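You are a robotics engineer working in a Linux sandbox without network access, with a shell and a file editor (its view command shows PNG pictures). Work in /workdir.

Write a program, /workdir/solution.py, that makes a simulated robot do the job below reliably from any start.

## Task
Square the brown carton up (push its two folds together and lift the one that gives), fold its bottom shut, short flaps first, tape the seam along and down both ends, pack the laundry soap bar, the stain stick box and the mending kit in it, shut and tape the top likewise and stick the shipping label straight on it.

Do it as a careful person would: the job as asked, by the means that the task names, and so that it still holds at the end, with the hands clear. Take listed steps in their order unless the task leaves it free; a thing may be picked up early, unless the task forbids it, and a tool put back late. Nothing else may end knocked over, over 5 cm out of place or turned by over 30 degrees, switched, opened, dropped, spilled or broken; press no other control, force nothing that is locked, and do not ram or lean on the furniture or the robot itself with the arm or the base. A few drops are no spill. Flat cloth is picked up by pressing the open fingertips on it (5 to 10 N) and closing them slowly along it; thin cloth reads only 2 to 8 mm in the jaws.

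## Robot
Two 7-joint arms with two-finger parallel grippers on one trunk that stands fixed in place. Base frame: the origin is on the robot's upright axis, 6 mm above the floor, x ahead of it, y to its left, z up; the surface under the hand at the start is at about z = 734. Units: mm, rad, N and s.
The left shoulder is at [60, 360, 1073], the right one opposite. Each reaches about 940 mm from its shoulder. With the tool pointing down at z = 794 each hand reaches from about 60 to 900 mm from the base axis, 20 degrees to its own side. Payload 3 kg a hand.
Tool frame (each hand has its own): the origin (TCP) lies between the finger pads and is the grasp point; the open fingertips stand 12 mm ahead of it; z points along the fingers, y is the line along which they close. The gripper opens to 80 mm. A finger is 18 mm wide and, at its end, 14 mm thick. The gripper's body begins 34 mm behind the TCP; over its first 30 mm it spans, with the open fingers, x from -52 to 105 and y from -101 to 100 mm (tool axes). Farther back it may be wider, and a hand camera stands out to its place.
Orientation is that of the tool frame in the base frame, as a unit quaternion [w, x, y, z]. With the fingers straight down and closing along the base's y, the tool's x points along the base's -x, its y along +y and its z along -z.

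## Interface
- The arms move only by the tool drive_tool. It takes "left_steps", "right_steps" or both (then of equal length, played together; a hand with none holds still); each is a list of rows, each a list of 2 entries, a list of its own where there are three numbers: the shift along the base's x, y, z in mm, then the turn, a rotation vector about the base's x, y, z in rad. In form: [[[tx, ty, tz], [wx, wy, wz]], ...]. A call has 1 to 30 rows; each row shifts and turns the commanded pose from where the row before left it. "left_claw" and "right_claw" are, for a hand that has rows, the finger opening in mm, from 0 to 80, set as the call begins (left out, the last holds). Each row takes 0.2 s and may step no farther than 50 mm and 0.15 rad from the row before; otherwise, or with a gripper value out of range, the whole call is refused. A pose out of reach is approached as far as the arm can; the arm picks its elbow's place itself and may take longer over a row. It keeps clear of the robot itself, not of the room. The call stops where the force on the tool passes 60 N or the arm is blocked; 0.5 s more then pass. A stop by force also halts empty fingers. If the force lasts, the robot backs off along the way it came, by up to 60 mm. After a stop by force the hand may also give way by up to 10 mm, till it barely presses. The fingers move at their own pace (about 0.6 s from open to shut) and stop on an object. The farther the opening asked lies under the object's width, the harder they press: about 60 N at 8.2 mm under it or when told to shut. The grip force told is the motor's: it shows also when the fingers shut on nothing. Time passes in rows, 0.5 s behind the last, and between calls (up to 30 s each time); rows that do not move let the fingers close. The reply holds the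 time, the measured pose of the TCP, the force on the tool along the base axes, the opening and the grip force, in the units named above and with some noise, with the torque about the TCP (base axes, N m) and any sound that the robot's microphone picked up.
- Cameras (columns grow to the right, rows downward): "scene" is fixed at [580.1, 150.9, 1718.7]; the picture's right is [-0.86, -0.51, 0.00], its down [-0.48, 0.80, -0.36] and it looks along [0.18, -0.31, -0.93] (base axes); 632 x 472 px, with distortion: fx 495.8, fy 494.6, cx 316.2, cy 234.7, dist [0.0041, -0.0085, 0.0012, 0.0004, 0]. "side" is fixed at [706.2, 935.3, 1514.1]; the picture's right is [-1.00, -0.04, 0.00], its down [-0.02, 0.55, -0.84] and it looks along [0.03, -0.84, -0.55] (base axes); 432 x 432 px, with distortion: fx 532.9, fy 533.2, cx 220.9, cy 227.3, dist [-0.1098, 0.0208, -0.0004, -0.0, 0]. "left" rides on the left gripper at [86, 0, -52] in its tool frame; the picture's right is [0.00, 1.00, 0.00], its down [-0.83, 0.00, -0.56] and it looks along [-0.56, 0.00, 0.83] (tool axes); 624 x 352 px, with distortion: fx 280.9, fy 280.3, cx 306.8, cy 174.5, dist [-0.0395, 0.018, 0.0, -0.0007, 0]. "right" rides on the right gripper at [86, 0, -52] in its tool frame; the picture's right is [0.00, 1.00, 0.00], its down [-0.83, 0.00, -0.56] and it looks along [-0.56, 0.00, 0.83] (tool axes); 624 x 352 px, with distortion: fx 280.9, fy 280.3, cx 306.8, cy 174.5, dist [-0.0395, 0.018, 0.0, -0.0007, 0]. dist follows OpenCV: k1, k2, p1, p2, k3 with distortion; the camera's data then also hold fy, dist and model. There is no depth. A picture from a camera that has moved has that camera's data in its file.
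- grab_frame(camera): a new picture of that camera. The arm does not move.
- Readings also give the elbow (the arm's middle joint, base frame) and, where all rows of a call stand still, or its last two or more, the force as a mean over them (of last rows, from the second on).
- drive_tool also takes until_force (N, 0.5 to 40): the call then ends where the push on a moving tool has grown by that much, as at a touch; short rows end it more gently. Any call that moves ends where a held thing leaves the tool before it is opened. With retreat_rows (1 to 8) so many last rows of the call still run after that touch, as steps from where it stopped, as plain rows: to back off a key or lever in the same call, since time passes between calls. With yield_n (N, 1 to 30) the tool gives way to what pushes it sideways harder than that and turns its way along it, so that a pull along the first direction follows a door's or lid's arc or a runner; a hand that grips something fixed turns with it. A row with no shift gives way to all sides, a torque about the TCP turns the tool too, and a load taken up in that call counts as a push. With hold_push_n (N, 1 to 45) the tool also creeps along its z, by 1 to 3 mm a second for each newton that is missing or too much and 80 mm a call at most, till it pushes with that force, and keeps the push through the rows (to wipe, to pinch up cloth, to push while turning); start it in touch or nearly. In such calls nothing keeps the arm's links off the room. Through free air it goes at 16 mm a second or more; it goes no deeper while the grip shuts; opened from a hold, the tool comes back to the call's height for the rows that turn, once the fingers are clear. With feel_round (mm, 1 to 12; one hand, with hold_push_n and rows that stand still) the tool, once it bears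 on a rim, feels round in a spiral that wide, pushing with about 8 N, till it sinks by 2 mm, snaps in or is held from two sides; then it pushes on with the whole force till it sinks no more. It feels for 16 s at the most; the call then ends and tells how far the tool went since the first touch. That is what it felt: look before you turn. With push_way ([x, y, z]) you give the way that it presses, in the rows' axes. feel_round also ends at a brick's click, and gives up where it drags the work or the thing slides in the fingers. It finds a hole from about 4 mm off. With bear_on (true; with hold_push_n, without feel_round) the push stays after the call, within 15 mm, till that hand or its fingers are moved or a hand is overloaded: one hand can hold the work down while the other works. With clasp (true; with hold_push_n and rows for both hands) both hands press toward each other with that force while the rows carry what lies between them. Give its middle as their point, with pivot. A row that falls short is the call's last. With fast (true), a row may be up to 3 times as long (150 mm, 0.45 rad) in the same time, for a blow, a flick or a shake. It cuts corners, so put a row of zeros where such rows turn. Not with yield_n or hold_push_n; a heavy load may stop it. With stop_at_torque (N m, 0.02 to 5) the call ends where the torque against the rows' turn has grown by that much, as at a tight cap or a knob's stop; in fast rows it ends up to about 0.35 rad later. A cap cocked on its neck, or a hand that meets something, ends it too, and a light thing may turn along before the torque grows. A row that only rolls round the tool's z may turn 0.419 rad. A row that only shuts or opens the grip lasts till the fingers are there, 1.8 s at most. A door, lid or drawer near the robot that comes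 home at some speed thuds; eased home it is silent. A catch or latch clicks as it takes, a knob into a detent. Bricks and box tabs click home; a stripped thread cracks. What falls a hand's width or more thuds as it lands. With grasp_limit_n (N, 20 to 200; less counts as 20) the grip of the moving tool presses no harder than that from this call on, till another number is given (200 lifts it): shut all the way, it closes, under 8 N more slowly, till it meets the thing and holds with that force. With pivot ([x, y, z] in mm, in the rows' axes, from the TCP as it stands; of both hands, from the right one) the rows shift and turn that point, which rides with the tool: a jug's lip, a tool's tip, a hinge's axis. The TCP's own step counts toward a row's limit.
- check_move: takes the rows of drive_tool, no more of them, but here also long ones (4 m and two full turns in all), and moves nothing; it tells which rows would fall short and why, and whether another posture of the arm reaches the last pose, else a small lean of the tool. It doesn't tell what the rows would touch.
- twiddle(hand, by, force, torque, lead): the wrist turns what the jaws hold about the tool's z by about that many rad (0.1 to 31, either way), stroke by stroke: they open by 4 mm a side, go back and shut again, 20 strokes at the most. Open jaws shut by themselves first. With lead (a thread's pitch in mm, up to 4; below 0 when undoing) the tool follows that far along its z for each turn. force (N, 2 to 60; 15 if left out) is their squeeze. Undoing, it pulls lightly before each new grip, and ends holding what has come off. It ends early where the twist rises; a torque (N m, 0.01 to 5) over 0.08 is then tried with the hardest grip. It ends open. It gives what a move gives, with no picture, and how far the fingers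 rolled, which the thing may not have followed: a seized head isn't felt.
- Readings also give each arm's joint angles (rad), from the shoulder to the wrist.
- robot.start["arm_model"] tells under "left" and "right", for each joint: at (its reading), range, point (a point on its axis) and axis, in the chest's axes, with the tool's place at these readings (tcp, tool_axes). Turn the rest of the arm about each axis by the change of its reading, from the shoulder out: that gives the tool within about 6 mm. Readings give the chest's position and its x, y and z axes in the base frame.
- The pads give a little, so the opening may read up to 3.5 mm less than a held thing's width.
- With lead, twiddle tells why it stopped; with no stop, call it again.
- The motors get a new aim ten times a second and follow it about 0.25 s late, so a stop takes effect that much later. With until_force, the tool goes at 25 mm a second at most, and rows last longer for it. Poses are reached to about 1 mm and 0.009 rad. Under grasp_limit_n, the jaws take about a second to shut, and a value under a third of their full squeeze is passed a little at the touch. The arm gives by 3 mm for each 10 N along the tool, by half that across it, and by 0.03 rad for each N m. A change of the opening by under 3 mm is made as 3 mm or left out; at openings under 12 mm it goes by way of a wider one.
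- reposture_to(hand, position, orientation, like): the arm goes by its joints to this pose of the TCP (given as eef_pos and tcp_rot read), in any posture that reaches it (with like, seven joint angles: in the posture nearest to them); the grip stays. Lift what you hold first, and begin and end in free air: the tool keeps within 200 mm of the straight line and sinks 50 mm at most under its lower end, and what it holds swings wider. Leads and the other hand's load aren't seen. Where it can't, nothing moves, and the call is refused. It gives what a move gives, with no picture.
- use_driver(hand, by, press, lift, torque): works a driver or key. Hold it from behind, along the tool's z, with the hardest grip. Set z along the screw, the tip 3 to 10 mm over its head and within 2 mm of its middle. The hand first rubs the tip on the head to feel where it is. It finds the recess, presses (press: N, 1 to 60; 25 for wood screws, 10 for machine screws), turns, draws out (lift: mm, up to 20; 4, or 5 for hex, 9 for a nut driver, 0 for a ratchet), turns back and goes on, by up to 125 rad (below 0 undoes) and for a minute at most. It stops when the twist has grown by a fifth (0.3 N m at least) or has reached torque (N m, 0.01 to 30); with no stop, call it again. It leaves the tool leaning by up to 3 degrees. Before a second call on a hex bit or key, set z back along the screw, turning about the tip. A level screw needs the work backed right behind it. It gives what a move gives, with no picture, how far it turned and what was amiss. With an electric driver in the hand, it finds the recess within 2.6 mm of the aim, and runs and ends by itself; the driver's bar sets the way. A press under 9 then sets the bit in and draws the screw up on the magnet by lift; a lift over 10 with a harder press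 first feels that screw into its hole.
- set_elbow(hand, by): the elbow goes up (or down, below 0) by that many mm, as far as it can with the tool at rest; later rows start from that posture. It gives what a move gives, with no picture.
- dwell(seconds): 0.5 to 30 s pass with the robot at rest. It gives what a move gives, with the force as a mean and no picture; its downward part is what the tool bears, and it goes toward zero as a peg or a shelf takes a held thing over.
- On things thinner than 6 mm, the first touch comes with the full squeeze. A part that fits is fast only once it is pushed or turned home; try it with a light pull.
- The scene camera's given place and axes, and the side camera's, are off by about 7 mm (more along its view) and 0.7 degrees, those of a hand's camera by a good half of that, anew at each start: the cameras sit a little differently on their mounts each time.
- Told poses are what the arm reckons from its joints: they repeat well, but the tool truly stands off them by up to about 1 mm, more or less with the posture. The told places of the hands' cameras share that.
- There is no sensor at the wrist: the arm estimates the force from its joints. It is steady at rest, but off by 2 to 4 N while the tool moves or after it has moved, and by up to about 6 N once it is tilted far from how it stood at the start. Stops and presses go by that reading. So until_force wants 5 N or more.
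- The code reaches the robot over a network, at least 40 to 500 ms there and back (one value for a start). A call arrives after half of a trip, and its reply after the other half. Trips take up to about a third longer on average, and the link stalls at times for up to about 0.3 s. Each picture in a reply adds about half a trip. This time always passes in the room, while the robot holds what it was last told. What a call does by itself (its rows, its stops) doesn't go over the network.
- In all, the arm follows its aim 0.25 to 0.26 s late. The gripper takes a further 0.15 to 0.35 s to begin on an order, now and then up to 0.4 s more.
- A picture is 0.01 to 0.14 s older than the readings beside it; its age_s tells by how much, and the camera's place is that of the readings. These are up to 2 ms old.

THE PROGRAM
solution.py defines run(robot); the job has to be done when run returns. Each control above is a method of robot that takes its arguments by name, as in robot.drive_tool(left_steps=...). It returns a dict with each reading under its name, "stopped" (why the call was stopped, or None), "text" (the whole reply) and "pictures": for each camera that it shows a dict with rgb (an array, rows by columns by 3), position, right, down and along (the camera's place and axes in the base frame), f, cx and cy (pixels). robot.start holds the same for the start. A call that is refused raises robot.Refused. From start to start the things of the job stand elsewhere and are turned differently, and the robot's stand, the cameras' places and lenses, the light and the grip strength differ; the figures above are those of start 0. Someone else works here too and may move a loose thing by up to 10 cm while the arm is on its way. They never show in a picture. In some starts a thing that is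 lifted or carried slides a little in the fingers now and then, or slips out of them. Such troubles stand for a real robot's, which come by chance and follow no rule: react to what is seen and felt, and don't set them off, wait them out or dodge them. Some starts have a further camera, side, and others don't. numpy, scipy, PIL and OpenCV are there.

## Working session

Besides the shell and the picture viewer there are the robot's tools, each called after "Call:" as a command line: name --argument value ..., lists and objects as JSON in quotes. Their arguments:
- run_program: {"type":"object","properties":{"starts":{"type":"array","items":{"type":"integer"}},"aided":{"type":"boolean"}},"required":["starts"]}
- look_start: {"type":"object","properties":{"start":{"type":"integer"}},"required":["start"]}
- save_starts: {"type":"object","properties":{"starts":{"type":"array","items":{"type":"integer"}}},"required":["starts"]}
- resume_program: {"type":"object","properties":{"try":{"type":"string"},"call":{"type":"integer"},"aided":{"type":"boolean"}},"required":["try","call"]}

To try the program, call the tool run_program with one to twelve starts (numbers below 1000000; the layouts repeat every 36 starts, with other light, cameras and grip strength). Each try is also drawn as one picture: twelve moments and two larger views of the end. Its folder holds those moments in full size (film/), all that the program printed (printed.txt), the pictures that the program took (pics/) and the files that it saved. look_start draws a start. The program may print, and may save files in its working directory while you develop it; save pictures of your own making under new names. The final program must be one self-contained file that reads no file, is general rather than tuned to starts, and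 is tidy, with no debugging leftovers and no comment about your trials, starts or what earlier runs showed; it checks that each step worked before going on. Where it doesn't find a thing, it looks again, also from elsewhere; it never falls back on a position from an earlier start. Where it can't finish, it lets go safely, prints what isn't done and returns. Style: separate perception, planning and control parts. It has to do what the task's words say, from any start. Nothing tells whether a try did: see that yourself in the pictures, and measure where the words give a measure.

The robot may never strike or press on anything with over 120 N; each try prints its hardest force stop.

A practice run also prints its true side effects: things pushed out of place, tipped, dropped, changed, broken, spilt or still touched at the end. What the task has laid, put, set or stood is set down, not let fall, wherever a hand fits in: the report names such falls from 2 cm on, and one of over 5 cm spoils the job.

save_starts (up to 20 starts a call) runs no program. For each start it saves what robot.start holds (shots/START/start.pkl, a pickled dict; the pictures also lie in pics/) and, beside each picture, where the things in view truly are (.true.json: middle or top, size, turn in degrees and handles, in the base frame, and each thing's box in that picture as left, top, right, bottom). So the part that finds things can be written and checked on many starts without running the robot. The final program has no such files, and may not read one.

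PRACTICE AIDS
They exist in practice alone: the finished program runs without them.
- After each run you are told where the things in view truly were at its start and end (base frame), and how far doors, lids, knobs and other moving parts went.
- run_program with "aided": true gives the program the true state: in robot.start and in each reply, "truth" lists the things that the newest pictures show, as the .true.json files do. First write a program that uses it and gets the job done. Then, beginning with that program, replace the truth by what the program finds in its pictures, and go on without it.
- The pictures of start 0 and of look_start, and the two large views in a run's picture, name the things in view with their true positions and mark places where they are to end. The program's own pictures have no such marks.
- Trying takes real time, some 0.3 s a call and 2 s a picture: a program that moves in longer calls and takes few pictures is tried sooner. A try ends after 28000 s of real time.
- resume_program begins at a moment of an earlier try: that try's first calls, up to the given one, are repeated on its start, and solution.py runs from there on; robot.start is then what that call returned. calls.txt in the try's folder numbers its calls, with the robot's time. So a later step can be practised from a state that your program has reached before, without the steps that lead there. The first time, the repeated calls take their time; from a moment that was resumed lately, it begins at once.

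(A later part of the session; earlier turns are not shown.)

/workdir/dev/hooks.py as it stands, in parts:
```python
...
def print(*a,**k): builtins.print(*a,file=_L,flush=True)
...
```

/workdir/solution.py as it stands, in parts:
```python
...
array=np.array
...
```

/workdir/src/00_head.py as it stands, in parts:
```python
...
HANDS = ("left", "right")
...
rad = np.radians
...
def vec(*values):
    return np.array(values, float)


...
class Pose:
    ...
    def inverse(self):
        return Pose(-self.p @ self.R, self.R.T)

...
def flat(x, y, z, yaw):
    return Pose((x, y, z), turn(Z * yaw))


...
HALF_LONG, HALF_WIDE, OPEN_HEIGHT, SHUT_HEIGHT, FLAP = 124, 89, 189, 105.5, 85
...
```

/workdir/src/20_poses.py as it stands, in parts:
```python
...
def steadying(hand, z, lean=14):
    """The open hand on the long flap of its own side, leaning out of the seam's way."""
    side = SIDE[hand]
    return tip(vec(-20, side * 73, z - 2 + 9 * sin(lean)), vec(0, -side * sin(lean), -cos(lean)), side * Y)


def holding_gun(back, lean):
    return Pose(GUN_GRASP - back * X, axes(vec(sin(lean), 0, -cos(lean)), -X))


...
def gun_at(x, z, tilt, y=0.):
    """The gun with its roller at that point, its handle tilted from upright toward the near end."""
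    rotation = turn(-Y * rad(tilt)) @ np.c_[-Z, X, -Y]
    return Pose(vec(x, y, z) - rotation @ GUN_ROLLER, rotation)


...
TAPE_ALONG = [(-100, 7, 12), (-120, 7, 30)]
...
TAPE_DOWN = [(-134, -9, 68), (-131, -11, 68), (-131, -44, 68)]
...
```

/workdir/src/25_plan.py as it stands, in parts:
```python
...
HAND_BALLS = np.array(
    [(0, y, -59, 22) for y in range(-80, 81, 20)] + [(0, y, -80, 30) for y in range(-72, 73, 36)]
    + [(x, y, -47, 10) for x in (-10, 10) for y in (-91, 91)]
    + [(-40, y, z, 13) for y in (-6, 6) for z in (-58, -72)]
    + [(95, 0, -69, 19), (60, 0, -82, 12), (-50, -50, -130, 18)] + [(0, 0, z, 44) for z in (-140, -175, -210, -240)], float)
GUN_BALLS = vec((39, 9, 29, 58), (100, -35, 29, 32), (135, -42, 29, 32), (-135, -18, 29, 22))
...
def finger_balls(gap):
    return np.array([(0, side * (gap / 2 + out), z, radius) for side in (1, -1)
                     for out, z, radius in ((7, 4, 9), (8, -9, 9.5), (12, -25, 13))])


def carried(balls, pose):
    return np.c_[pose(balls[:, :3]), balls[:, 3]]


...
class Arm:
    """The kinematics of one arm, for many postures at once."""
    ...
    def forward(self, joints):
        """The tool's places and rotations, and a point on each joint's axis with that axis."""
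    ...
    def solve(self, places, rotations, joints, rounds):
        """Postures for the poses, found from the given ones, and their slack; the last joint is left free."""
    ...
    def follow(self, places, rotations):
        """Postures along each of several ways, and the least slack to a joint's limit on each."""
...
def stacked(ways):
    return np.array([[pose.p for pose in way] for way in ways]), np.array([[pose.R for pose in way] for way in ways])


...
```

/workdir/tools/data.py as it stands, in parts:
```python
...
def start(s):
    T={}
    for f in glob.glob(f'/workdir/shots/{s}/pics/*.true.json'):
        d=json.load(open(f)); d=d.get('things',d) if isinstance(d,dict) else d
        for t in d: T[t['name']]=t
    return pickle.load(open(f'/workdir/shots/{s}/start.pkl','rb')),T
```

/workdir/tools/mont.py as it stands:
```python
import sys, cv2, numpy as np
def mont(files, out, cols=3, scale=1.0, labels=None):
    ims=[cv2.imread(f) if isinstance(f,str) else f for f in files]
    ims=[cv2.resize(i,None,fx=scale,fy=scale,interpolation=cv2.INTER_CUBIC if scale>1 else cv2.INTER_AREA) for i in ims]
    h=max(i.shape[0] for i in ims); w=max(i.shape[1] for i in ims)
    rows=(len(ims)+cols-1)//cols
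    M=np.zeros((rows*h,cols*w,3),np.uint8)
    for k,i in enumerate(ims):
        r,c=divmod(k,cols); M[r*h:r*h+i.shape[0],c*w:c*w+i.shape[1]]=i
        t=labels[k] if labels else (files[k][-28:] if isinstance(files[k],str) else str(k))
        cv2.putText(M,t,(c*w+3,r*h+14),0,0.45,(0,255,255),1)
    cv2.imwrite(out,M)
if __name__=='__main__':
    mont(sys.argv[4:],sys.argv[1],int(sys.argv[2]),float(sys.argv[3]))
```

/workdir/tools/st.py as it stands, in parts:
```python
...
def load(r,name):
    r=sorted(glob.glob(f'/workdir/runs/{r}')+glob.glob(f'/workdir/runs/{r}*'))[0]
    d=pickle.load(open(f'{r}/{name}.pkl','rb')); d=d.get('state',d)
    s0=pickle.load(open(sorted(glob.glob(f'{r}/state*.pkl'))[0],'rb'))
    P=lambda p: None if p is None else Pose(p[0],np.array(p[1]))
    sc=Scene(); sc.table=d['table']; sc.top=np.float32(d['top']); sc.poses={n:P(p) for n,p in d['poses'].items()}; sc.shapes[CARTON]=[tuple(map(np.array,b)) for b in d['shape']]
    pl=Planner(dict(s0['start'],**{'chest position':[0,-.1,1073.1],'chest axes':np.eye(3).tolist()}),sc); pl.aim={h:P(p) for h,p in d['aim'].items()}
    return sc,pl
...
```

```bash
cd /workdir && sed -n 460,480p runs/102_start43/log.txt | cut -c1-420; echo; sed -n 146,153p runs/102_start62/log.txt | cut -c1-300; cat dev/hooks.py | head -90
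```

```text
[384] 924s hold_flaps_shut<tape  |l 474,-306,866 F-0,1,7 g79.2 q1.1,1.0,-0.1,1.1,-0.1,1.0,1.3
[385] 926s hold_flaps_shut<tape  |l 474,-307,852 F-4,4,20 g78.4 q1.1,1.0,-0.1,1.1,-0.1,1.0,1.3
[386] 930s _cross<travel  |r 569,-618,854 F-1,-1,-0 g56.2 q-0.1,0.4,-0.4,2.2,0.8,0.4,-1.2
[387] 931s travel<grip_gun  |r 569,-618,854 F-1,-1,-0 g56.2 q-0.1,0.4,-0.4,2.2,0.8,0.4,-1.2
[388] snap<grip_gun PIC right carto:543,-204,786/10/t90 soap:584,-267,757/101/t6 stick:529,-261,757/-79/t8 kit:561,-248,789/102 label:791,-1,809/-83 tape:608,-596,763/5 bb=90 fb=90 lb=90 bt=90 ft=90 lt=90 rt=93 bw=92 lw=88
     track tape gun -> None 
     find tape gun -> 607.0,-594.3,5.8 
[389] 934s grip_gun<tape  |r 570,-617,763 F-2,-0,-0 g56.2 q-0.2,0.6,-0.2,2.1,1.0,0.3,-1.4
[390] 935s jaws<grip_gun  |r 569,-617,764 F-2,-1,-1 g21.8/40.3 q-0.2,0.6,-0.2,2.1,1.0,0.3,-1.4
[391] 937s run_tape<tape  |r 569,-617,853 F-1,-0,-5 g21.8/40.5 q-0.1,0.4,-0.4,2.2,0.8,0.4,-1.2
[392] 944s _cross<travel  |r 708,-475,979 F-0,0,-6 g21.8/39.7 q-0.3,1.0,-0.3,1.1,1.2,2.1,0.8
[393] 945s travel<run_tape  |r 708,-475,976 F-0,0,-5 g21.8/40.0 q-0.3,1.0,-0.3,1.1,1.2,2.1,0.8
[394] 948s roll<run_tape  |r 758,-387,977 F-0,1,-7 g21.8/40.0 q-0.2,1.0,-0.2,1.0,1.3,2.0,1.0 the right upper arm leant on something, up to 41 N stopped in row 9 (left hand): the force on the tool passed its limit at 148 N (the readings are from after the stop) (hand on the other arm); the comm
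  !! Stopped stopped in row 9 (left hand): the force on the tool passed its limit at 148 N (the reading
[395] 954s _cross<travel  |r 569,-617,987 F-1,0,-4 g21.8/40.1 q0.1,0.1,-0.5,2.3,0.3,0.6,-0.8 the right upper arm leant on something, up to 15 N
[396] 956s travel<set_down  |r 569,-617,811 F-1,0,-3 g21.8/39.7 q-0.1,0.5,-0.3,2.2,0.9,0.3,-1.3
[397] 957s travel<set_down  |r 569,-617,814 F-1,0,-4 g21.8/39.9 q-0.1,0.5,-0.3,2.2,0.9,0.3,-1.3
[398] 958s set_down<put_gun  |r 569,-617,777 F-2,-1,-4 g21.8/39.8 q-0.2,0.6,-0.2,2.2,1.0,0.3,-1.4
[399] 960s set_down<put_gun  |r 569,-617,764 F-2,0,-2 g21.8/40.2 q-0.2,0.6,-0.2,2.1,1.0,0.3,-1.4
[400] 962s jaws<set_down  |r 569,-616,763 F-1,0,-0 g56.2 q-0.2,0.6,-0.2,2.1,1.0,0.3,-1.4
[401] 963s set_down<put_gun  |r 569,-616,852 F0,-1,-0 g56.2 q-0.1,0.4,-0.4,2.2,0.8,0.4,-1.2

[115] 339s roll<run_tape  |r 806,-75,1146 F1,1,-2 g22.0/38.8 q0.1,0.6,0.1,1.4,1.4,1.1,1.1
[116] 341s roll<run_tape  |r 804,-76,1133 F0,0,13 g22.0/39.2 q0.1,0.6,0.1,1.4,1.4,1.0,1.1 heard: rip
[117] 344s roll<run_tape  |r 776,-70,1133 F4,0,11 g22.0/39.0 q0.1,0.5,0.1,1.5,1.5,1.0,1.0 heard: rip
[118] 348s run_tape<tape  |l 688,26,972 F-2,1,0 g79.8 q0.1,0.6,0.4,1.5,-0.0,1.0,-1.3
[119] 351s run_tape<tape  |l 687,26,946 F-6,2,18 g79.8 q0.1,0.6,0.4,1.6,-0.0,0.9,-1.3
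[120] 358s roll<run_tape  |r 521,-20,1122 F3,-1,9 g22.0/39.0 q0.2,-0.2,0.3,2.4,2.0,0.8,0.3 the left forearm leant on something, up to 12 N heard: rip, rip, rip, rip
[121] 359s roll<run_tape  |r 512,-18,1119 F2,-1,8 g22.0/38.8 q0.2,-0.2,0.3,2.4,2.0,0.8,0.3
[122] 363s roll<run_tape  |r 454,-6,1102 F0,0,-3 g22.0/38.4 q0.3,-0.3,0.3,2.6,2.2,0.8,-0.0


# ======== DEV ONLY ========
import re, builtins, pickle, sys, time, traceback, base64, zlib
np.set_printoptions(legacy="1.25",precision=2, suppress=True, linewidth=170)
_L=open('log.txt','w')
def print(*a,**k): builtins.print(*a,file=_L,flush=True)
def fm(v,n=0): return ','.join(f'{x:.{n}f}' for x in v)
def ps(p): return 'None' if p is None else f'{p.p[0]:.1f},{p.p[1]:.1f},{np.degrees(p.yaw):.1f}'
def _where():
    f=sys._getframe(2); names=[]
    while f and f.f_code.co_name!='run':
        if f.f_code.co_name not in ('move','go','shift','<lambda>','<listcomp>','call','wrapped'): names.append(f.f_code.co_name)
        f=f.f_back
    return '<'.join(names[:2])
def _truth(T):
    o=[]; a={}
    for t in T:
        n=t['name']
        if 'now' in t and n.startswith('brown'): a[''.join(w[0] for w in n.split()[2:4])]=t['now']
        elif not n.startswith('brown carton '): o.append(f"{n.split()[:2][-1][:5]}:{fm(t['centre'])}/{t['yaw']:.0f}"+(f"/t{t['tilt']:.0f}" if t.get('tilt',0)>2 else ''))
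    return ' '.join(o)+' '+' '.join(f'{k}={a[k]:.0f}' for k in sorted(a,key=lambda k:k[1:]+k[0]) if abs(a[k])>1.5)
class Spy:
    def __init__(s,robot,n): s.r=robot; s.n=n; s.start=robot.start; s.Refused=robot.Refused; s.job=None; s.t=0
    def __getattr__(s,name):
        def call(**k):
            w=_where()
            try: rep=getattr(s.r,name)(**k)
            except s.Refused as e: s.n+=1; print(f'[{s.n}] {w} {name} REFUSED',str(e)[:200]); raise
            s.n+=1
            if name=='grab_frame':
                p=rep['pictures'][k['camera']]; T=rep.get('truth') or []; T=T.get('things',T) if isinstance(T,dict) else T
                cv2.imwrite(f'v{s.n:03d}.png',p['rgb'][:,:,::-1]); h=k['camera']
                pickle.dump(dict({a:b for a,b in p.items() if a!='rgb'},truth=T,hand=h,where=w,gap=s.job.arms.gap(h) if h in HANDS else 0,state=_state(s.job)),open(f'v{s.n:03d}.pkl','wb'))
                print(f'[{s.n}] {w} PIC {h}',_truth(T)); return rep
            hs=[h for h in HANDS if h+'_steps' in k or k.get('hand')==h] or HANDS; s.t=rep['time']
            extra=[l for l in rep['text'].split('\n') if l and not l.startswith(('left_','right_','time','chest','stops so','hardest')) and 'joints allow' not in l]
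            print(f"[{s.n}] {rep['time']:.0f}s {w}",name[:6] if name!='drive_tool' else '',*[f"|{h[0]} {fm(rep[h+'_eef_pos'])} F{fm(rep[h+'_force'])} g{rep[h+'_finger_gap']:.1f}"+(f"/{rep[h+'_grasp_force']:.1f}" if rep[h+'_grasp_force']>.4 else '')+(' q'+fm(rep[h+'_joint angles'],1)) for h in hs],*[e[:150] for e in extra])
            if globals().get('WATCH') and re.search(WATCH,w):
                T=s.r.grab_frame(camera='scene').get('truth') or []; s.n+=1; print('      T',_truth(T.get('things',T) if isinstance(T,dict) else T))
            return rep
        return call
def _state(job):
    P=lambda p: None if p is None else (p.p.tolist(),p.R.tolist())
    sc=job.scene
    return dict(table=float(sc.table),top=None if sc.top is None else sc.top.tolist(),poses={n:P(p) for n,p in sc.poses.items()},shape=[[list(map(float,v)) for v in b] for b in sc.shapes[CARTON]],
                mounts={h:m.tolist() for h,m in job.eyes.mounts.items()},chroma={h:np.mean(m,0).tolist() for h,m in job.eyes.chromas.items() if m},aim={h:P(p) for h,p in job.arms.aim.items()},home=P(job.gun_home),packer=job.packer)
def _restore(job,d):
    P=lambda p: None if p is None else Pose(p[0],np.array(p[1]))
    sc=job.scene; sc.table=d['table']; sc.top=np.float32(d['top']); sc.poses={n:P(p) for n,p in d['poses'].items()}; sc.shapes[CARTON]=[tuple(map(np.array,b)) for b in d['shape']]
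    for h in HANDS: job.eyes.mounts[h][:]=d['mounts'][h]; job.eyes.chromas[h]=[np.array(d['chroma'][h])]*3; job.arms.aim[h]=P(d['aim'][h])
    job.gun_home=P(d['home']); job.packer=d['packer']
def _show(x):
    if isinstance(x,Pose): return ps(x)
    if isinstance(x,Plan): return _show(x.option)
    if isinstance(x,(tuple,list)): return '('+' '.join(map(_show,x[:6]))+')'
    if isinstance(x,float): return f'{x:.2f}'
    return str(x)
def _trace(owner,name):
    f=owner[name] if isinstance(owner,dict) else getattr(owner,name)
    def wrapped(*a,**k):
        t=time.process_time(); r=f(*a,**k); t=time.process_time()-t
        print('    ',name,*[x for x in a if isinstance(x,str)],'->',_show(r),f'{t:.0f}s' if t>2 else ''); return r
    owner.__setitem__(name,wrapped) if isinstance(owner,dict) else setattr(owner,name,wrapped)
for _n in TRACE:
    if _n in globals(): _trace(globals(),_n)
    else:
        for _c in (Planner,Job,Eyes):
            if hasattr(_c,_n): _trace(_c,_n)
def run(robot):
    spy=Spy(robot,RESUME['call'] if RESUME else 0)
    if RESUME: spy.start=dict(RESUME['start'],**robot.start)
    job=spy.job=Job(spy); steps=job.steps(); first=0; t0=time.time(); msg='ALL DONE'
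    if RESUME: _restore(job,RESUME); first=RESUME['step']
    try:
        for k in range(first,min(len(steps),LAST+1)+1):
            pickle.dump(dict(_state(job),call=spy.n,step=k,start={'arm_model':spy.start['arm_model']}),open(f'state{k}.pkl','wb'))
            if k>=len(steps) or k>LAST: break
            print(f'=== STEP {k} {steps[k][0]} call {spy.n} real {time.time()-t0:.0f}s cpu {time.process_time():.0f}s'); steps[k][1]()
        if LAST>=len(steps)-1: job.withdraw()
    except Exception as e:
        msg=f'FAILED step {k} call {spy.n}: {type(e).__name__} {str(e)[:150]}'; print(msg); print(''.join(traceback.format_exc().splitlines(True)[-12:]))
        print('AIM',{h:(job.arms.aim[h].p,job.arms.joints(h)) for h in HANDS})
    builtins.print(msg,f'sim {spy.t:.0f}s real {time.time()-t0:.0f}s')
_init=Failure.__init__
def _finit(self,*a): _init(self,*a); print('  !!',type(self).__name__,str(a[0])[:90] if a else '')
Failure.__init__=_finit
_cu=close_up
def close_up(name,pose,view,lifted):
    s,f=_cu(name,pose,view,lifted); d=pose.inverse()@s; print('     close_up',name[:5],'L' if lifted else '',fm(d.p),fm(np.degrees(rotvec(d.R))),f'{f:.2f}'); return s,f
```

```bash
cd /workdir && ls runs/102_start43 | grep -v "^v[0-9]" | head -30; head -5 runs/102_start43/calls.txt | cut -c1-300; for f in runs/0[7-9]*/log.txt runs/1*/log.txt; do n=$(grep -c leant $f); [ $n -gt 0 ] && echo "$f $n: $(grep leant $f | sed -E 's/^\[([0-9]+)\] [0-9]+s ([a-z_<]+).*the (left|right) ([a-z ]+) leant on something, up to ([0-9]+) N.*/\2 \3 \4 \5/' | awk '{k=$1" "$2" "$3; if($NF>m[k])m[k]=$NF} END{for(k in m) printf "%s %s; ", k, m[k]}')"; done | head -50
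```

```text
calls.txt
film
film.png
log.txt
pics
printed.txt
solution.py
state0.pkl
state1.pkl
state10.pkl
state11.pkl
state12.pkl
state13.pkl
state2.pkl
state3.pkl
state4.pkl
state5.pkl
state6.pkl
state7.pkl
state8.pkl
state9.pkl
1 1.6 s drive_tool
2 2.9 s drive_tool
3 3.0 s grab_frame
4 3.3 s grab_frame
5 7.0 s drive_tool
runs/072_start25/log.txt 2: roll<run_tape left forearm 16; 
runs/077_start18/log.txt 2: roll<_rt left forearm 14; 
runs/093_start26/log.txt 2: roll<run_tape left forearm 26; 
runs/093_start55/log.txt 3: roll<run_tape left forearm 34; 
runs/093_start59/log.txt 650: roll<run_tape left forearm 43; 
runs/102_start43/log.txt 2: _cross<travel right upper 15; roll<run_tape right upper 41; 
runs/102_start62/log.txt 1: roll<run_tape left forearm 12; 
```

```bash
cd /workdir && ls runs/102_start43/film runs/102_start43/pics | head -30; ./py -c "
import pickle,numpy as np
np.set_printoptions(precision=2,suppress=True,linewidth=160)
s=pickle.load(open('shots/0/start.pkl','rb'))
for h in ('left','right'):
    m=s['arm_model'][h]
    for k in ('at','range','point','axis','tcp'): print(h,k,np.array(m[k]).round(2).tolist())
"
```

```text
runs/102_start43/film:
00_0s.png
01_27s.png
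02_72s.png
03_129s.png
04_214s.png
05_273s.png
06_401s.png
07_495s.png
08_686s.png
09_856s.png
10_1126s.png
11_1234s.png

runs/102_start43/pics:
000_left.json
000_left.png
000_right.json
000_right.png
000_scene.json
000_scene.png
000_side.json
000_side.png
003_left.json
003_left.png
004_right.json
004_right.png
008_left.json
008_left.png
009_right.json
left at [0.22, -0.2, 0.12, 2.47, 0.03, 0.87, 0.32]
left range [[-2.86, 2.86], [-1.73, 1.73], [-2.86, 2.86], [0.1, 3.04], [-2.86, 2.86], [-0.58, 3.12], [-3.65, 2.08]]
left point [[60.0, 360.0, 0.0], [60.0, 360.0, 0.0], [-2.5, 374.2, 309.4], [73.4, 346.7, 326.0], [401.7, 234.6, 141.9], [401.7, 234.6, 141.9], [485.1, 206.7, 34.8]]
left axis [[0.0, 0.0, -1.0], [0.22, 0.98, 0.0], [0.2, -0.05, -0.98], [0.34, 0.94, 0.02], [-0.73, 0.24, 0.64], [0.32, 0.95, -0.0], [0.0, 0.0, 1.0]]
left tcp [485.0, 206.7, -65.2]
right at [0.19, -0.2, 0.11, 2.29, 0.03, 1.04, 0.29]
right range [[-2.86, 2.86], [-1.73, 1.73], [-2.86, 2.86], [0.1, 3.04], [-2.86, 2.86], [-0.58, 3.12], [-3.65, 2.08]]
right point [[60.0, -360.0, 0.0], [60.0, -360.0, 0.0], [-0.5, -371.7, 309.9], [76.7, -347.3, 325.9], [434.1, -238.6, 204.6], [434.1, -238.6, 204.6], [518.5, -213.4, 97.6]]
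right axis [[0.0, 0.0, 1.0], [-0.19, 0.98, 0.0], [-0.19, -0.04, 0.98], [-0.3, 0.95, -0.02], [0.83, 0.25, -0.5], [-0.29, 0.96, 0.0], [0.0, 0.0, -1.0]]
right tcp [518.5, -213.4, -2.4]
```

```bash
cd /workdir && grep -n "=== STEP" runs/093_start59/log.txt | cut -c1-80; grep -n leant runs/093_start59/log.txt | sed -n '1,4p;300,301p;648,650p' | cut -c1-380; grep -B4 -m1 leant runs/093_start59/log.txt | cut -c1-200;  ./py tools/mont.py /tmp/a.png 3 1.0 runs/102_start43/film/06_401s.png runs/102_start43/film/10_1126s.png runs/093_start59/film/0[6-9]*.png
```

```text
1:=== STEP 0 find the things call 0 real 0s cpu 1s
32:=== STEP 1 square the carton up call 17 real 53s cpu 9s
113:=== STEP 2 stand it bottom up call 82 real 223s cpu 19s
128:=== STEP 3 fold the bottom's short flaps call 94 real 253s cpu 21s
143:=== STEP 4 fold the bottom's long flaps call 105 real 276s cpu 22s
170:=== STEP 5 tape the bottom call 128 real 340s cpu 28s
224:=== STEP 6 turn the carton over call 178 real 504s cpu 31s
262:=== STEP 7 pack the goods call 210 real 575s cpu 35s
618:=== STEP 8 fold the top's short flaps call 541 real 985s cpu 41s
633:=== STEP 9 fold the top's long flaps call 552 real 1013s cpu 42s
659:=== STEP 10 tape the top call 574 real 1079s cpu 48s
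1428:=== STEP 11 stick the label on call 1335 real 2604s cpu 55s
1484:=== STEP 12 put the tape gun back call 1381 real 2736s cpu 58s
683:[597] 1302s roll<run_tape  |r 625,-92,1053 F7,-5,13 g22.1/39.5 q-0.6,0.2,0.8,2.2,1.7,0.8,0.5 right hand out of reach, approached as far as the arm can: row 22 (row 22: the arm would meet the other arm; short by 9.0 mm and 0.0 rad) the left forearm leant on something, up to 13 N heard: rip, rip, rip
684:[598] 1304s roll<run_tape  |r 604,-87,1051 F7,-11,28 g22.1/39.1 q-0.6,0.2,0.9,2.3,1.8,0.9,0.5 right hand out of reach, approached as far as the arm can: row 4 (row 4: the arm would meet the other arm; short by 9.0 mm and 0.035 rad) the left forearm leant on something, up to 17 N heard: rip
685:[599] 1305s roll<run_tape  |r 603,-87,1050 F8,-13,29 g22.1/39.5 q-0.6,0.2,0.9,2.3,1.8,0.9,0.5 right hand out of reach, approached as far as the arm can: row 1 (row 1: the arm would meet the other arm; short by 5.0 mm and 0.017 rad) the left forearm leant on something, up to 15 N
686:[600] 1306s roll<run_tape  |r 603,-87,1050 F8,-13,29 g22.1/38.8 q-0.6,0.2,0.9,2.3,1.8,0.9,0.5 right hand out of reach, approached as far as the arm can: row 1 (row 1: the arm would meet the other arm; short by 6.0 mm and 0.017 rad) the left forearm leant on something, up to 12 N
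982:[896] 1569s roll<run_tape  |r 602,-86,1050 F7,-10,28 g22.3/39.0 q-0.6,0.2,0.9,2.3,1.8,0.9,0.5 right hand out of reach, approached as far as the arm can: row 1 (row 1: the arm would meet the other arm; short by 6.0 mm and 0.017 rad) the left forearm leant on something, up to 11 N
983:[897] 1570s roll<run_tape  |r 602,-86,1050 F7,-10,28 g22.3/38.4 q-0.6,0.2,0.9,2.3,1.8,0.9,0.5 right hand out of reach, approached as far as the arm can: row 1 (row 1: the arm would meet the other arm; short by 6.0 mm and 0.017 rad) the left forearm leant on something, up to 11 N
1330:[1244] 1879s roll<run_tape  |r 602,-85,1050 F7,-9,26 g22.1/39.1 q-0.6,0.2,0.9,2.3,1.8,0.9,0.5 right hand out of reach, approached as far as the arm can: row 1 (row 1: the arm would meet the other arm; short by 5.0 mm and 0.017 rad) the left forearm leant on something, up to 10 N
1331:[1245] 1880s roll<run_tape  |r 602,-85,1050 F7,-9,26 g22.1/39.3 q-0.6,0.2,0.9,2.3,1.8,0.9,0.5 right hand out of reach, approached as far as the arm can: row 1 (row 1: the arm would meet the other arm; short by 5.0 mm and 0.017 rad) the left forearm leant on something, up to 10 N
1332:[1246] 1883s roll<run_tape  |r 534,-60,1027 F4,1,4 g24.4/38.9 q-0.5,-0.0,0.9,2.5,2.1,0.9,0.1 the left forearm leant on something, up to 43 N
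[593] 1288s roll<run_tape  |r 825,-143,1053 F2,2,9 g22.1/39.0 q-0.3,0.8,0.6,1.4,1.2,0.9,1.0 heard: rip
[594] 1290s roll<run_tape  |r 798,-136,1053 F4,1,6 g22.1/39.3 q-0.4,0.7,0.6,1.6,1.3,0.8,0.9 heard: rip
[595] 1295s run_tape<tape  |l 715,-35,890 F-3,0,-0 g79.8 q0.3,0.9,0.3,1.3,0.0,1.0,-1.4
[596] 1297s run_tape<tape  |l 714,-36,866 F-9,2,19 g79.8 q0.3,0.9,0.3,1.3,0.0,0.9,-1.4
[597] 1302s roll<run_tape  |r 625,-92,1053 F7,-5,13 g22.1/39.5 q-0.6,0.2,0.8,2.2,1.7,0.8,0.5 right hand out of reach, approached as far as the arm can: row 22 (row 22: the arm would meet the other arm
```

View /tmp/a.png

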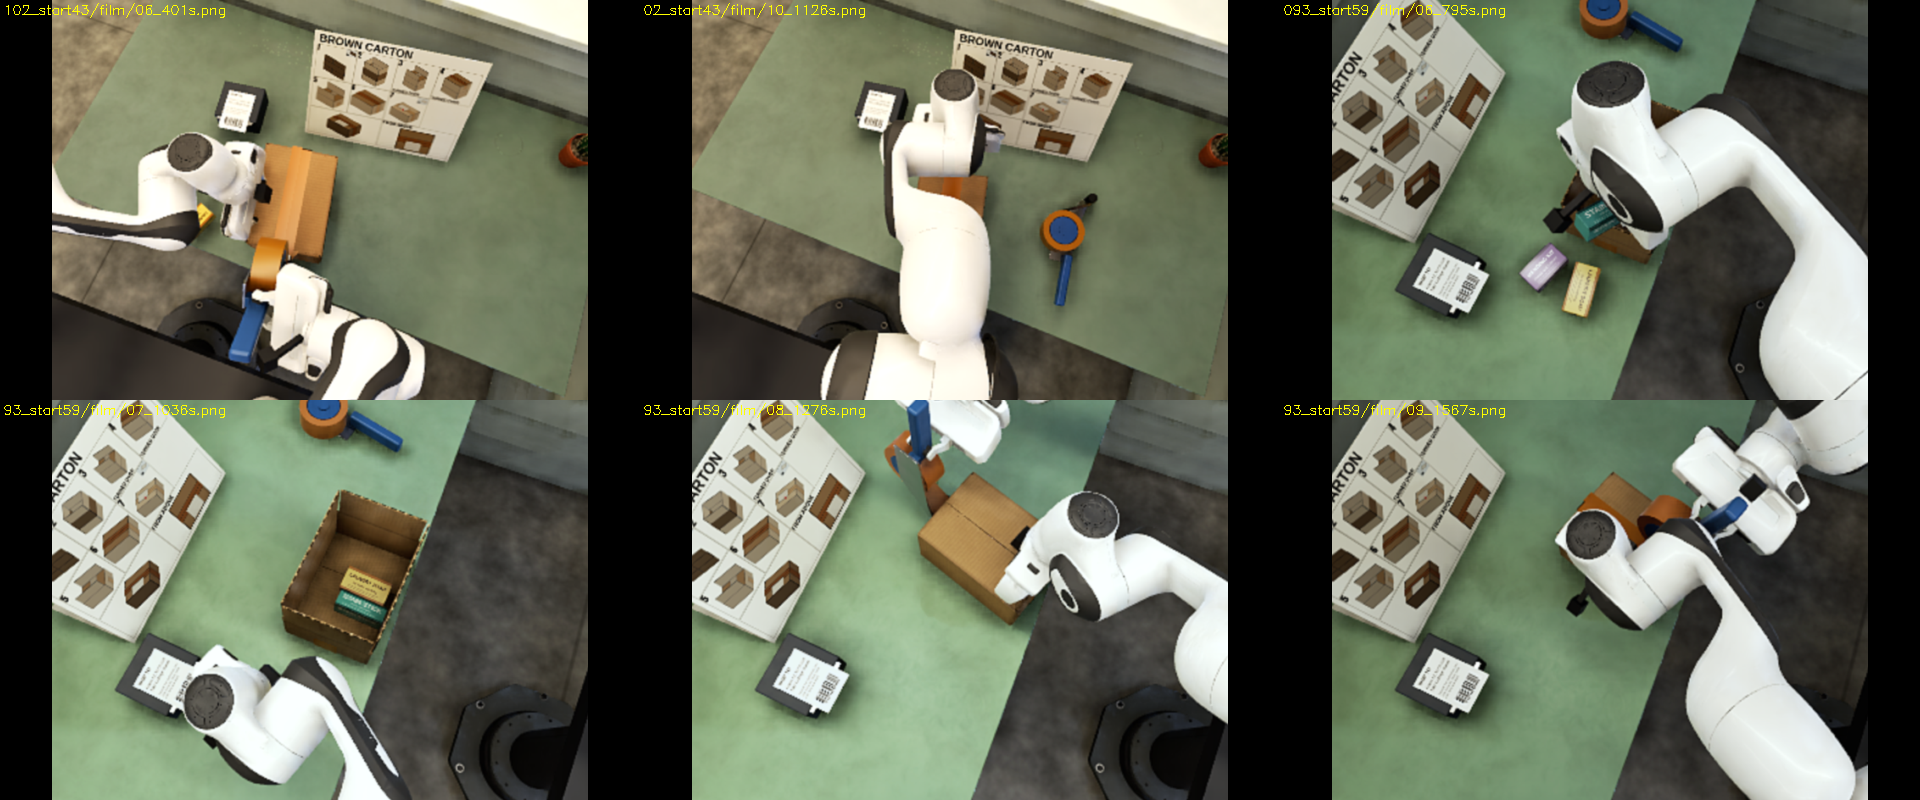

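```bash
cd /workdir && cat tools/st.py | head -40; cat > tools/aa.py <<'EOF'
# arm-arm clearance along logged runs
import sys,re,glob,pickle,numpy as np
from st import *
import st
S=st.S if hasattr(st,'S') else None
start=pickle.load(open('shots/0/start.pkl','rb'))
arms={h:Arm(start,h) for h in HANDS}
def balls(h,q,gun,gap=80):
    a=arms[h]; p,R,P,A=a.forward(q)
    side=-A[:,5]; d=A[:,4]*np.sign(np.sum(A[:,4]*(P[:,4]-P[:,3]),1))[:,None]
    L=[(P[:,4]+o*side,r) for o,r in((-9,50),(35,52),(80,50))]
    L+=[(P[:,4]-b*d+o*side,r) for b,o,r in((55,92,36),(110,82,35),(170,55,42),(220,0,56),(290,0,58),(325,0,55))]
    L+=[(P[:,3]+o*A[:,3],55) for o in(-60,-20,20,60)]
    L+=[(P[:,1]+o*(P[:,2]-P[:,1]),58) for o in(.4,.6,.8)]
    hb=np.r_[HAND_BALLS,finger_balls(gap)]
    if gun: hb=np.r_[hb,carried(GUN_BALLS,holding_gun(0,15).inverse())]
    L+=[(p+R@b[:3],b[3]) for b in hb]
    return np.stack([c for c,r in L],1),np.array([r for c,r in L])
def refine(h,q,p):
    a=arms[h]; q=q.copy()
    for _ in range(3):
        t,R,P,A=a.forward(q[None]); J=np.cross(A[0],t[0]-P[0]).T
        q+=J.T@np.linalg.solve(J@J.T+np.eye(3),p-t[0])
    return q
def scan(f):
    Q={}; G={}; out=[]
    for l in open(f):
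        m=re.match(r'\[(\d+)\] \d+s (\S+)',l)
        if not m: continue
        old=dict(Q)
        for h,p,g,q in re.findall(r'\|([lr]) (\S+) F\S+ g(\S+) q(\S+)',l):
            h={'l':'left','r':'right'}[h]; Q[h]=refine(h,np.array(eval(q),float),np.array(eval(p),float)); G[h]=float(g.split('/')[0])
        if len(old)<2: continue
        gun=19<G['right']<29
        (cl,rl),(cr,rr)=[balls(h,np.linspace(old[h],Q[h],8 if 'cross' not in m[2] else 2),gun and h=='right',G[h]) for h in('left','right')]
        D=np.linalg.norm(cl[:,:,None]-cr[:,None],axis=-1)-rl[:,None]-rr
        D=D.min(0); Dh=D[16:,16:].min(); D[16:,16:]=999
        i,j=np.unravel_index(D.argmin(),D.shape)
        out.append((int(m[1]),m[2],D.min(),i,j,Dh,'leant' in l or 'other arm' in l,Q['left'][2],Q['right'][2]))
    return out
if __name__=='__main__':
  for pre in sys.argv[1:]:
    for f in sorted(glob.glob(f'runs/{pre}*/log.txt')):
        o=scan(f)
        if not o: continue
        t=[x for x in o if 'run_tape' in x[1]]; r=[x for x in o if 'run_tape' not in x[1]]
        s=lambda x:f'{x[2]:4.0f} [{x[0]}] {x[1][:22]} {x[3]}/{x[4]} q3 {x[7]:.1f} {x[8]:.1f}'
        print(f[5:-8].ljust(12),s(min(t,key=lambda x:x[2])) if t else '','|',s(min(r,key=lambda x:x[2])),'LEANT '+str([round(x[2]) for x in o if x[6]][:3]) if any(x[6] for x in o) else '')
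EOF
./py tools/aa.py 072 093 102
```

```text
"""planner on a saved state: sc,P=load('052_start0', 'state1' or 'v123')"""
import sys,pickle,glob,os; sys.path[:0]=['/workdir/tools']
for f in ('00_head','10_vision','20_poses','25_plan'): exec(open(f'/workdir/src/{f}.py').read())
np.set_printoptions(precision=2,suppress=True,linewidth=170)
WHY=int(os.environ.get('WHY',0)); exec(open('/workdir/dev/why.py').read())
def load(r,name):
    r=sorted(glob.glob(f'/workdir/runs/{r}')+glob.glob(f'/workdir/runs/{r}*'))[0]
    d=pickle.load(open(f'{r}/{name}.pkl','rb')); d=d.get('state',d)
    s0=pickle.load(open(sorted(glob.glob(f'{r}/state*.pkl'))[0],'rb'))
    P=lambda p: None if p is None else Pose(p[0],np.array(p[1]))
    sc=Scene(); sc.table=d['table']; sc.top=np.float32(d['top']); sc.poses={n:P(p) for n,p in d['poses'].items()}; sc.shapes[CARTON]=[tuple(map(np.array,b)) for b in d['shape']]
    pl=Planner(dict(s0['start'],**{'chest position':[0,-.1,1073.1],'chest axes':np.eye(3).tolist()}),sc); pl.aim={h:P(p) for h,p in d['aim'].items()}
    return sc,pl
ps=lambda p:f'{p.p[0]:.0f},{p.p[1]:.0f},{np.degrees(p.yaw):.0f}'
072_start1    -12 [188] roll<run_tape 2/51 q3 0.4 0.4 |   61 [193] roll<roll_till 2/51 q3 0.4 0.4 
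072_start14     7 [693] roll<run_tape 2/51 q3 0.5 0.3 |   63 [128] roll<roll_till 44/12 q3 0.0 0.4 
072_start15     9 [134] roll<run_tape 2/51 q3 0.6 0.1 |   62 [139] roll<roll_till 2/51 q3 0.6 0.1 
072_start16    -6 [564] roll<run_tape 2/51 q3 0.6 0.4 |   60 [191] roll<roll_till 2/51 q3 0.7 0.5 
072_start17   |  138 [115] fold_short_flaps 29/0 q3 0.8 -0.4 
072_start18    80 [110] roll<run_tape 2/12 q3 -0.1 0.3 |   80 [112] roll<roll_till 2/12 q3 -0.1 0.3 
072_start19    -3 [136] roll<run_tape 2/51 q3 0.4 0.4 |   59 [198] roll<roll_till 2/51 q3 0.9 0.7 
072_start20    26 [129] roll<run_tape 44/12 q3 0.1 0.3 |   26 [131] roll<roll_till 44/12 q3 0.1 0.3 
072_start21    20 [267] roll<run_tape 44/12 q3 0.6 0.2 |   21 [269] roll<roll_till 44/12 q3 0.6 0.2 
072_start23   |  287 [9] _cross<travel 2/0 q3 0.3 -0.1 
072_start25   -17 [176] roll<run_tape 2/51 q3 0.5 0.3 |   56 [181] roll<roll_till 2/51 q3 0.5 0.3 LEANT [-17, -14]
072_start3    218 [169] roll<run_tape 40/1 q3 0.2 0.1 |  101 [148] wait<fold_long_flaps 2/0 q3 0.5 0.2 
093_start26     2 [132] roll<run_tape 2/48 q3 0.4 0.3 |   67 [407] fold_long_flaps 2/0 q3 0.2 0.3 LEANT [2, 8]
093_start37    14 [180] roll<run_tape 2/51 q3 0.8 0.4 |   40 [199] _cross<travel 2/51 q3 0.8 0.1 
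093_start39    12 [153] roll<run_tape 2/48 q3 0.4 0.2 |   66 [594] wait<fold_long_flaps 2/0 q3 0.3 -0.1 
093_start43   |  279 [9] _cross<travel 40/0 q3 0.2 -0.2 
093_start51     1 [470] roll<run_tape 2/48 q3 0.5 0.3 |   62 [474] roll<roll_on_end 2/51 q3 0.5 0.4 
093_start52   |  286 [9] _cross<travel 2/0 q3 0.3 -0.2 
093_start53   169 [125] roll<run_tape 2/12 q3 0.2 0.1 |   96 [105] fold_long_flaps 40/0 q3 0.4 0.0 
093_start54     4 [117] roll<run_tape 2/48 q3 0.6 0.3 |   69 [458] roll<roll_on_end 2/51 q3 0.6 0.4 
093_start55     7 [575] roll<run_tape 2/48 q3 0.6 0.3 |   74 [107] fold_long_flaps 2/0 q3 0.0 0.1 LEANT [13, 10, 10]
093_start57    12 [122] run_tape<tape 44/12 q3 0.3 -0.3 |   12 [121] jaws<grip_gun 44/12 q3 0.3 -0.2 
093_start59    -2 [151] roll<run_tape 2/48 q3 0.5 0.6 |   38 [1265] roll<roll_on_end 2/51 q3 0.3 0.9 LEANT [16, 13, 13]
093_start61    18 [162] roll<run_tape 2/51 q3 0.6 0.0 |   76 [730] roll<roll_on_end 2/51 q3 0.7 0.3 
102_start37    11 [138] roll<run_tape 2/48 q3 0.6 -0.0 |   46 [324] _cross<travel 2/44 q3 -0.0 0.1 
102_start43    14 [394] roll<run_tape 44/12 q3 -0.1 -0.2 |   14 [395] _cross<travel 44/12 q3 -0.1 -0.5 LEANT [14, 14]
102_start52    13 [452] roll<run_tape 2/48 q3 0.6 0.3 |   74 [456] roll<roll_on_end 2/51 q3 0.6 0.4 
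102_start62    -7 [120] roll<run_tape 2/48 q3 0.4 0.3 |   70 [124] roll<roll_on_end 2/51 q3 0.4 0.4 LEANT [-7]
102_start63     6 [135] roll<run_tape 2/48 q3 0.5 0.2 |   67 [139] roll<roll_on_end 2/51 q3 0.5 0.4 
102_start64    20 [458] roll<run_tape 2/48 q3 0.7 0.1 |   77 [104] fold_long_flaps 2/0 q3 0.3 -0.2 
102_start65     8 [135] roll<run_tape 2/48 q3 0.6 0.1 |   71 [465] fold_long_flaps 2/0 q3 0.4 -0.1 
102_start66    -4 [133] roll<run_tape 2/48 q3 0.5 0.4 |   72 [137] roll<roll_on_end 2/51 q3 0.5 0.6 
102_start67    23 [144] roll<run_tape 44/12 q3 0.2 0.4 |   28 [142] _cross<travel 44/12 q3 0.2 0.1 
102_start68     8 [167] roll<run_tape 2/48 q3 0.6 0.3 |   69 [490] roll<roll_on_end 2/51 q3 0.6 0.3 
102_start69    18 [136] roll<run_tape 2/51 q3 0.6 0.0 |   71 [140] roll<roll_on_end 2/51 q3 0.6 0.2 
102_start70     3 [180] roll<run_tape 2/48 q3 0.6 0.4 |   63 [184] roll<roll_on_end 2/51 q3 0.6 0.6 
```

```bash
cd /workdir && cat > /tmp/t.py <<'EOF'
from aa import *
print(len(HAND_BALLS))
ql=refine('left',np.array([1.1,1.0,-0.1,1.1,-0.1,1.0,1.3]),vec(474,-307,852)); qr=refine('right',np.array([-0.2,1.0,-0.2,1.0,1.3,2.0,1.0]),vec(758,-387,977))
(cl,rl),(cr,rr)=balls('left',ql[None],0),balls('right',qr[None],1,22)
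print(cl.shape,cr.shape)
for i in (0,2,12,40,42,44): print(i,cl[0,i],rl[i],cr[0,i],rr[i])
print(np.c_[cr[0],rr][-10:])
EOF
./py /tmp/t.py
```

```text
29
(1, 51, 3) (1, 55, 3)
0 [ 407.82 -230.26 1053.05] 50.0 [ 720.51 -584.69 1078.  ] 50.0
2 [ 329.43 -269.74 1038.29] 50.0 [ 672.35 -607.89 1006.84] 50.0
12 [ 258.66  115.14 1177.29] 55.0 [ 380.68 -390.11 1153.78] 55.0
40 [ 509.68 -350.56  988.86] 18.0 [ 727.32 -530.54  958.14] 18.0
42 [ 444.17 -312.19 1024.36] 44.0 [ 783.81 -555.95 1014.61] 44.0
44 [ 433.08 -314.12 1088.38] 44.0 [ 793.4  -618.7  1028.58] 44.0
[[ 775.21 -380.58  975.42    9.  ]
 [ 778.12 -392.99  978.18    9.5 ]
 [ 784.44 -407.86  981.45   13.  ]
 [ 739.61 -385.7   976.86    9.  ]
 [ 740.54 -398.39  979.69    9.5 ]
 [ 738.94 -414.41  983.29   13.  ]
 [ 781.08 -380.09  897.07   58.  ]
 [ 734.76 -383.97  837.93   32.  ]
 [ 726.23 -383.61  803.27   32.  ]
 [ 762.36 -390.69 1071.83   22.  ]]
```

```bash
cd /workdir && cat > /tmp/t.py <<'EOF'
from aa import *
def swivel(a,q,by):
    p,R,_,_=a.forward(q)
    for _ in range(int(abs(by)/.1+.5)):
        t,_,P,A=a.forward(q)
        J=np.concatenate([np.cross(A,t[:,None]-P)/300,A],2).transpose(0,2,1)
        n=np.linalg.svd(J)[2][:,-1]; n=n*np.sign(n[:,2:3])*np.sign(by)
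        q,s=a.solve(p,R,q+.14*n,2)
    return a.solve(p,R,q,2)
hold=holding_gun(0,15)
def clear(ql,qr):
    (cl,rl),(cr,rr)=balls('left',ql,0),balls('right',qr,1,22)
    D=np.linalg.norm(cl[:,:,None]-cr[:,None],axis=-1)-rl[:,None]-rr
    D=D.min(0); D[16:,16:]=999
    return D.min()
for x,y,yaw in ((700,-50,-10),(710,-110,-15),(563,-290,10),(560,-150,0),(650,-200,0),(600,0,-20)):
  for H in (OPEN_HEIGHT,SHUT_HEIGHT):
    top=flat(x,y,740+H,rad(yaw))
    way=[top@gun_at(*s)@hold for s in [(x_,7,12) for x_ in range(100,-101,-40)]+TAPE_ALONG[1:]+TAPE_DOWN[-1:]]
    qr=arms['right'].follow(*stacked([way]))[0][0]
    o=[]
    for lean in (14,):
      ql,s=arms['left'].follow(*stacked([[top@steadying('left',0,lean)]])); ql=ql[0]
      for by in (0,.4,.8,1.2,1.6):
        q,s=swivel(arms['left'],ql,by); P=arms['left'].forward(q)[2]
        o.append(f'q3={q[0,2]:.1f} z{P[0,3,2]:.0f} s{s[0]:.1f}: {clear(q,qr):.0f}')
    print(x,y,yaw,H,' | '.join(o))
EOF
./py /tmp/t.py
```

```text
700 -50 -10 189 q3=0.2 z1283 s0.9: 12 | q3=0.5 z1274 s0.9: 19 | q3=0.8 z1250 s0.9: 29 | q3=1.1 z1208 s0.7: 40 | q3=1.4 z1150 s0.4: 49
700 -50 -10 105.5 q3=0.2 z1250 s1.0: 10 | q3=0.5 z1239 s0.9: 19 | q3=0.8 z1213 s0.8: 30 | q3=1.1 z1170 s0.6: 41 | q3=1.3 z1111 s0.3: 49
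710 -110 -15 189 q3=0.2 z1240 s0.7: 13 | q3=0.5 z1229 s0.7: 20 | q3=0.9 z1203 s0.6: 28 | q3=1.2 z1164 s0.5: 36 | q3=1.5 z1115 s0.3: 43
710 -110 -15 105.5 q3=0.2 z1207 s0.7: 11 | q3=0.5 z1194 s0.7: 19 | q3=0.8 z1167 s0.6: 28 | q3=1.1 z1127 s0.4: 36 | q3=1.4 z1078 s0.2: 42
563 -290 10 189 q3=0.3 z1274 s0.9: 75 | q3=0.6 z1258 s0.9: 90 | q3=1.0 z1228 s0.8: 103 | q3=1.2 z1180 s0.6: 112 | q3=1.5 z1119 s0.3: 115
563 -290 10 105.5 q3=0.3 z1238 s0.9: 75 | q3=0.6 z1222 s0.8: 91 | q3=0.9 z1191 s0.7: 105 | q3=1.1 z1144 s0.5: 113 | q3=1.4 z1082 s0.2: 115
560 -150 0 189 q3=0.3 z1335 s1.1: 36 | q3=0.6 z1327 s1.1: 49 | q3=0.9 z1307 s1.1: 64 | q3=1.2 z1267 s0.9: 81 | q3=1.4 z1203 s0.6: 94
560 -150 0 105.5 q3=0.3 z1301 s1.1: 36 | q3=0.5 z1290 s1.1: 52 | q3=0.8 z1267 s1.0: 70 | q3=1.0 z1226 s0.8: 87 | q3=1.3 z1161 s0.5: 97
650 -200 0 189 q3=0.3 z1266 s0.9: 39 | q3=0.6 z1253 s0.9: 51 | q3=0.9 z1225 s0.8: 65 | q3=1.2 z1181 s0.6: 76 | q3=1.5 z1124 s0.3: 83
650 -200 0 105.5 q3=0.2 z1231 s0.9: 37 | q3=0.5 z1217 s0.8: 52 | q3=0.8 z1188 s0.7: 66 | q3=1.1 z1144 s0.5: 77 | q3=1.4 z1087 s0.2: 83
600 0 -20 189 q3=0.2 z1342 s1.1: -20 | q3=0.5 z1337 s1.1: -1 | q3=0.9 z1323 s1.1: 14 | q3=1.1 z1289 s1.0: 24 | q3=1.3 z1231 s0.7: 36
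600 0 -20 105.5 q3=0.2 z1311 s1.1: -26 | q3=0.5 z1304 s1.0: -1 | q3=0.8 z1284 s1.1: 17 | q3=1.0 z1246 s0.9: 28 | q3=1.2 z1186 s0.6: 39
```

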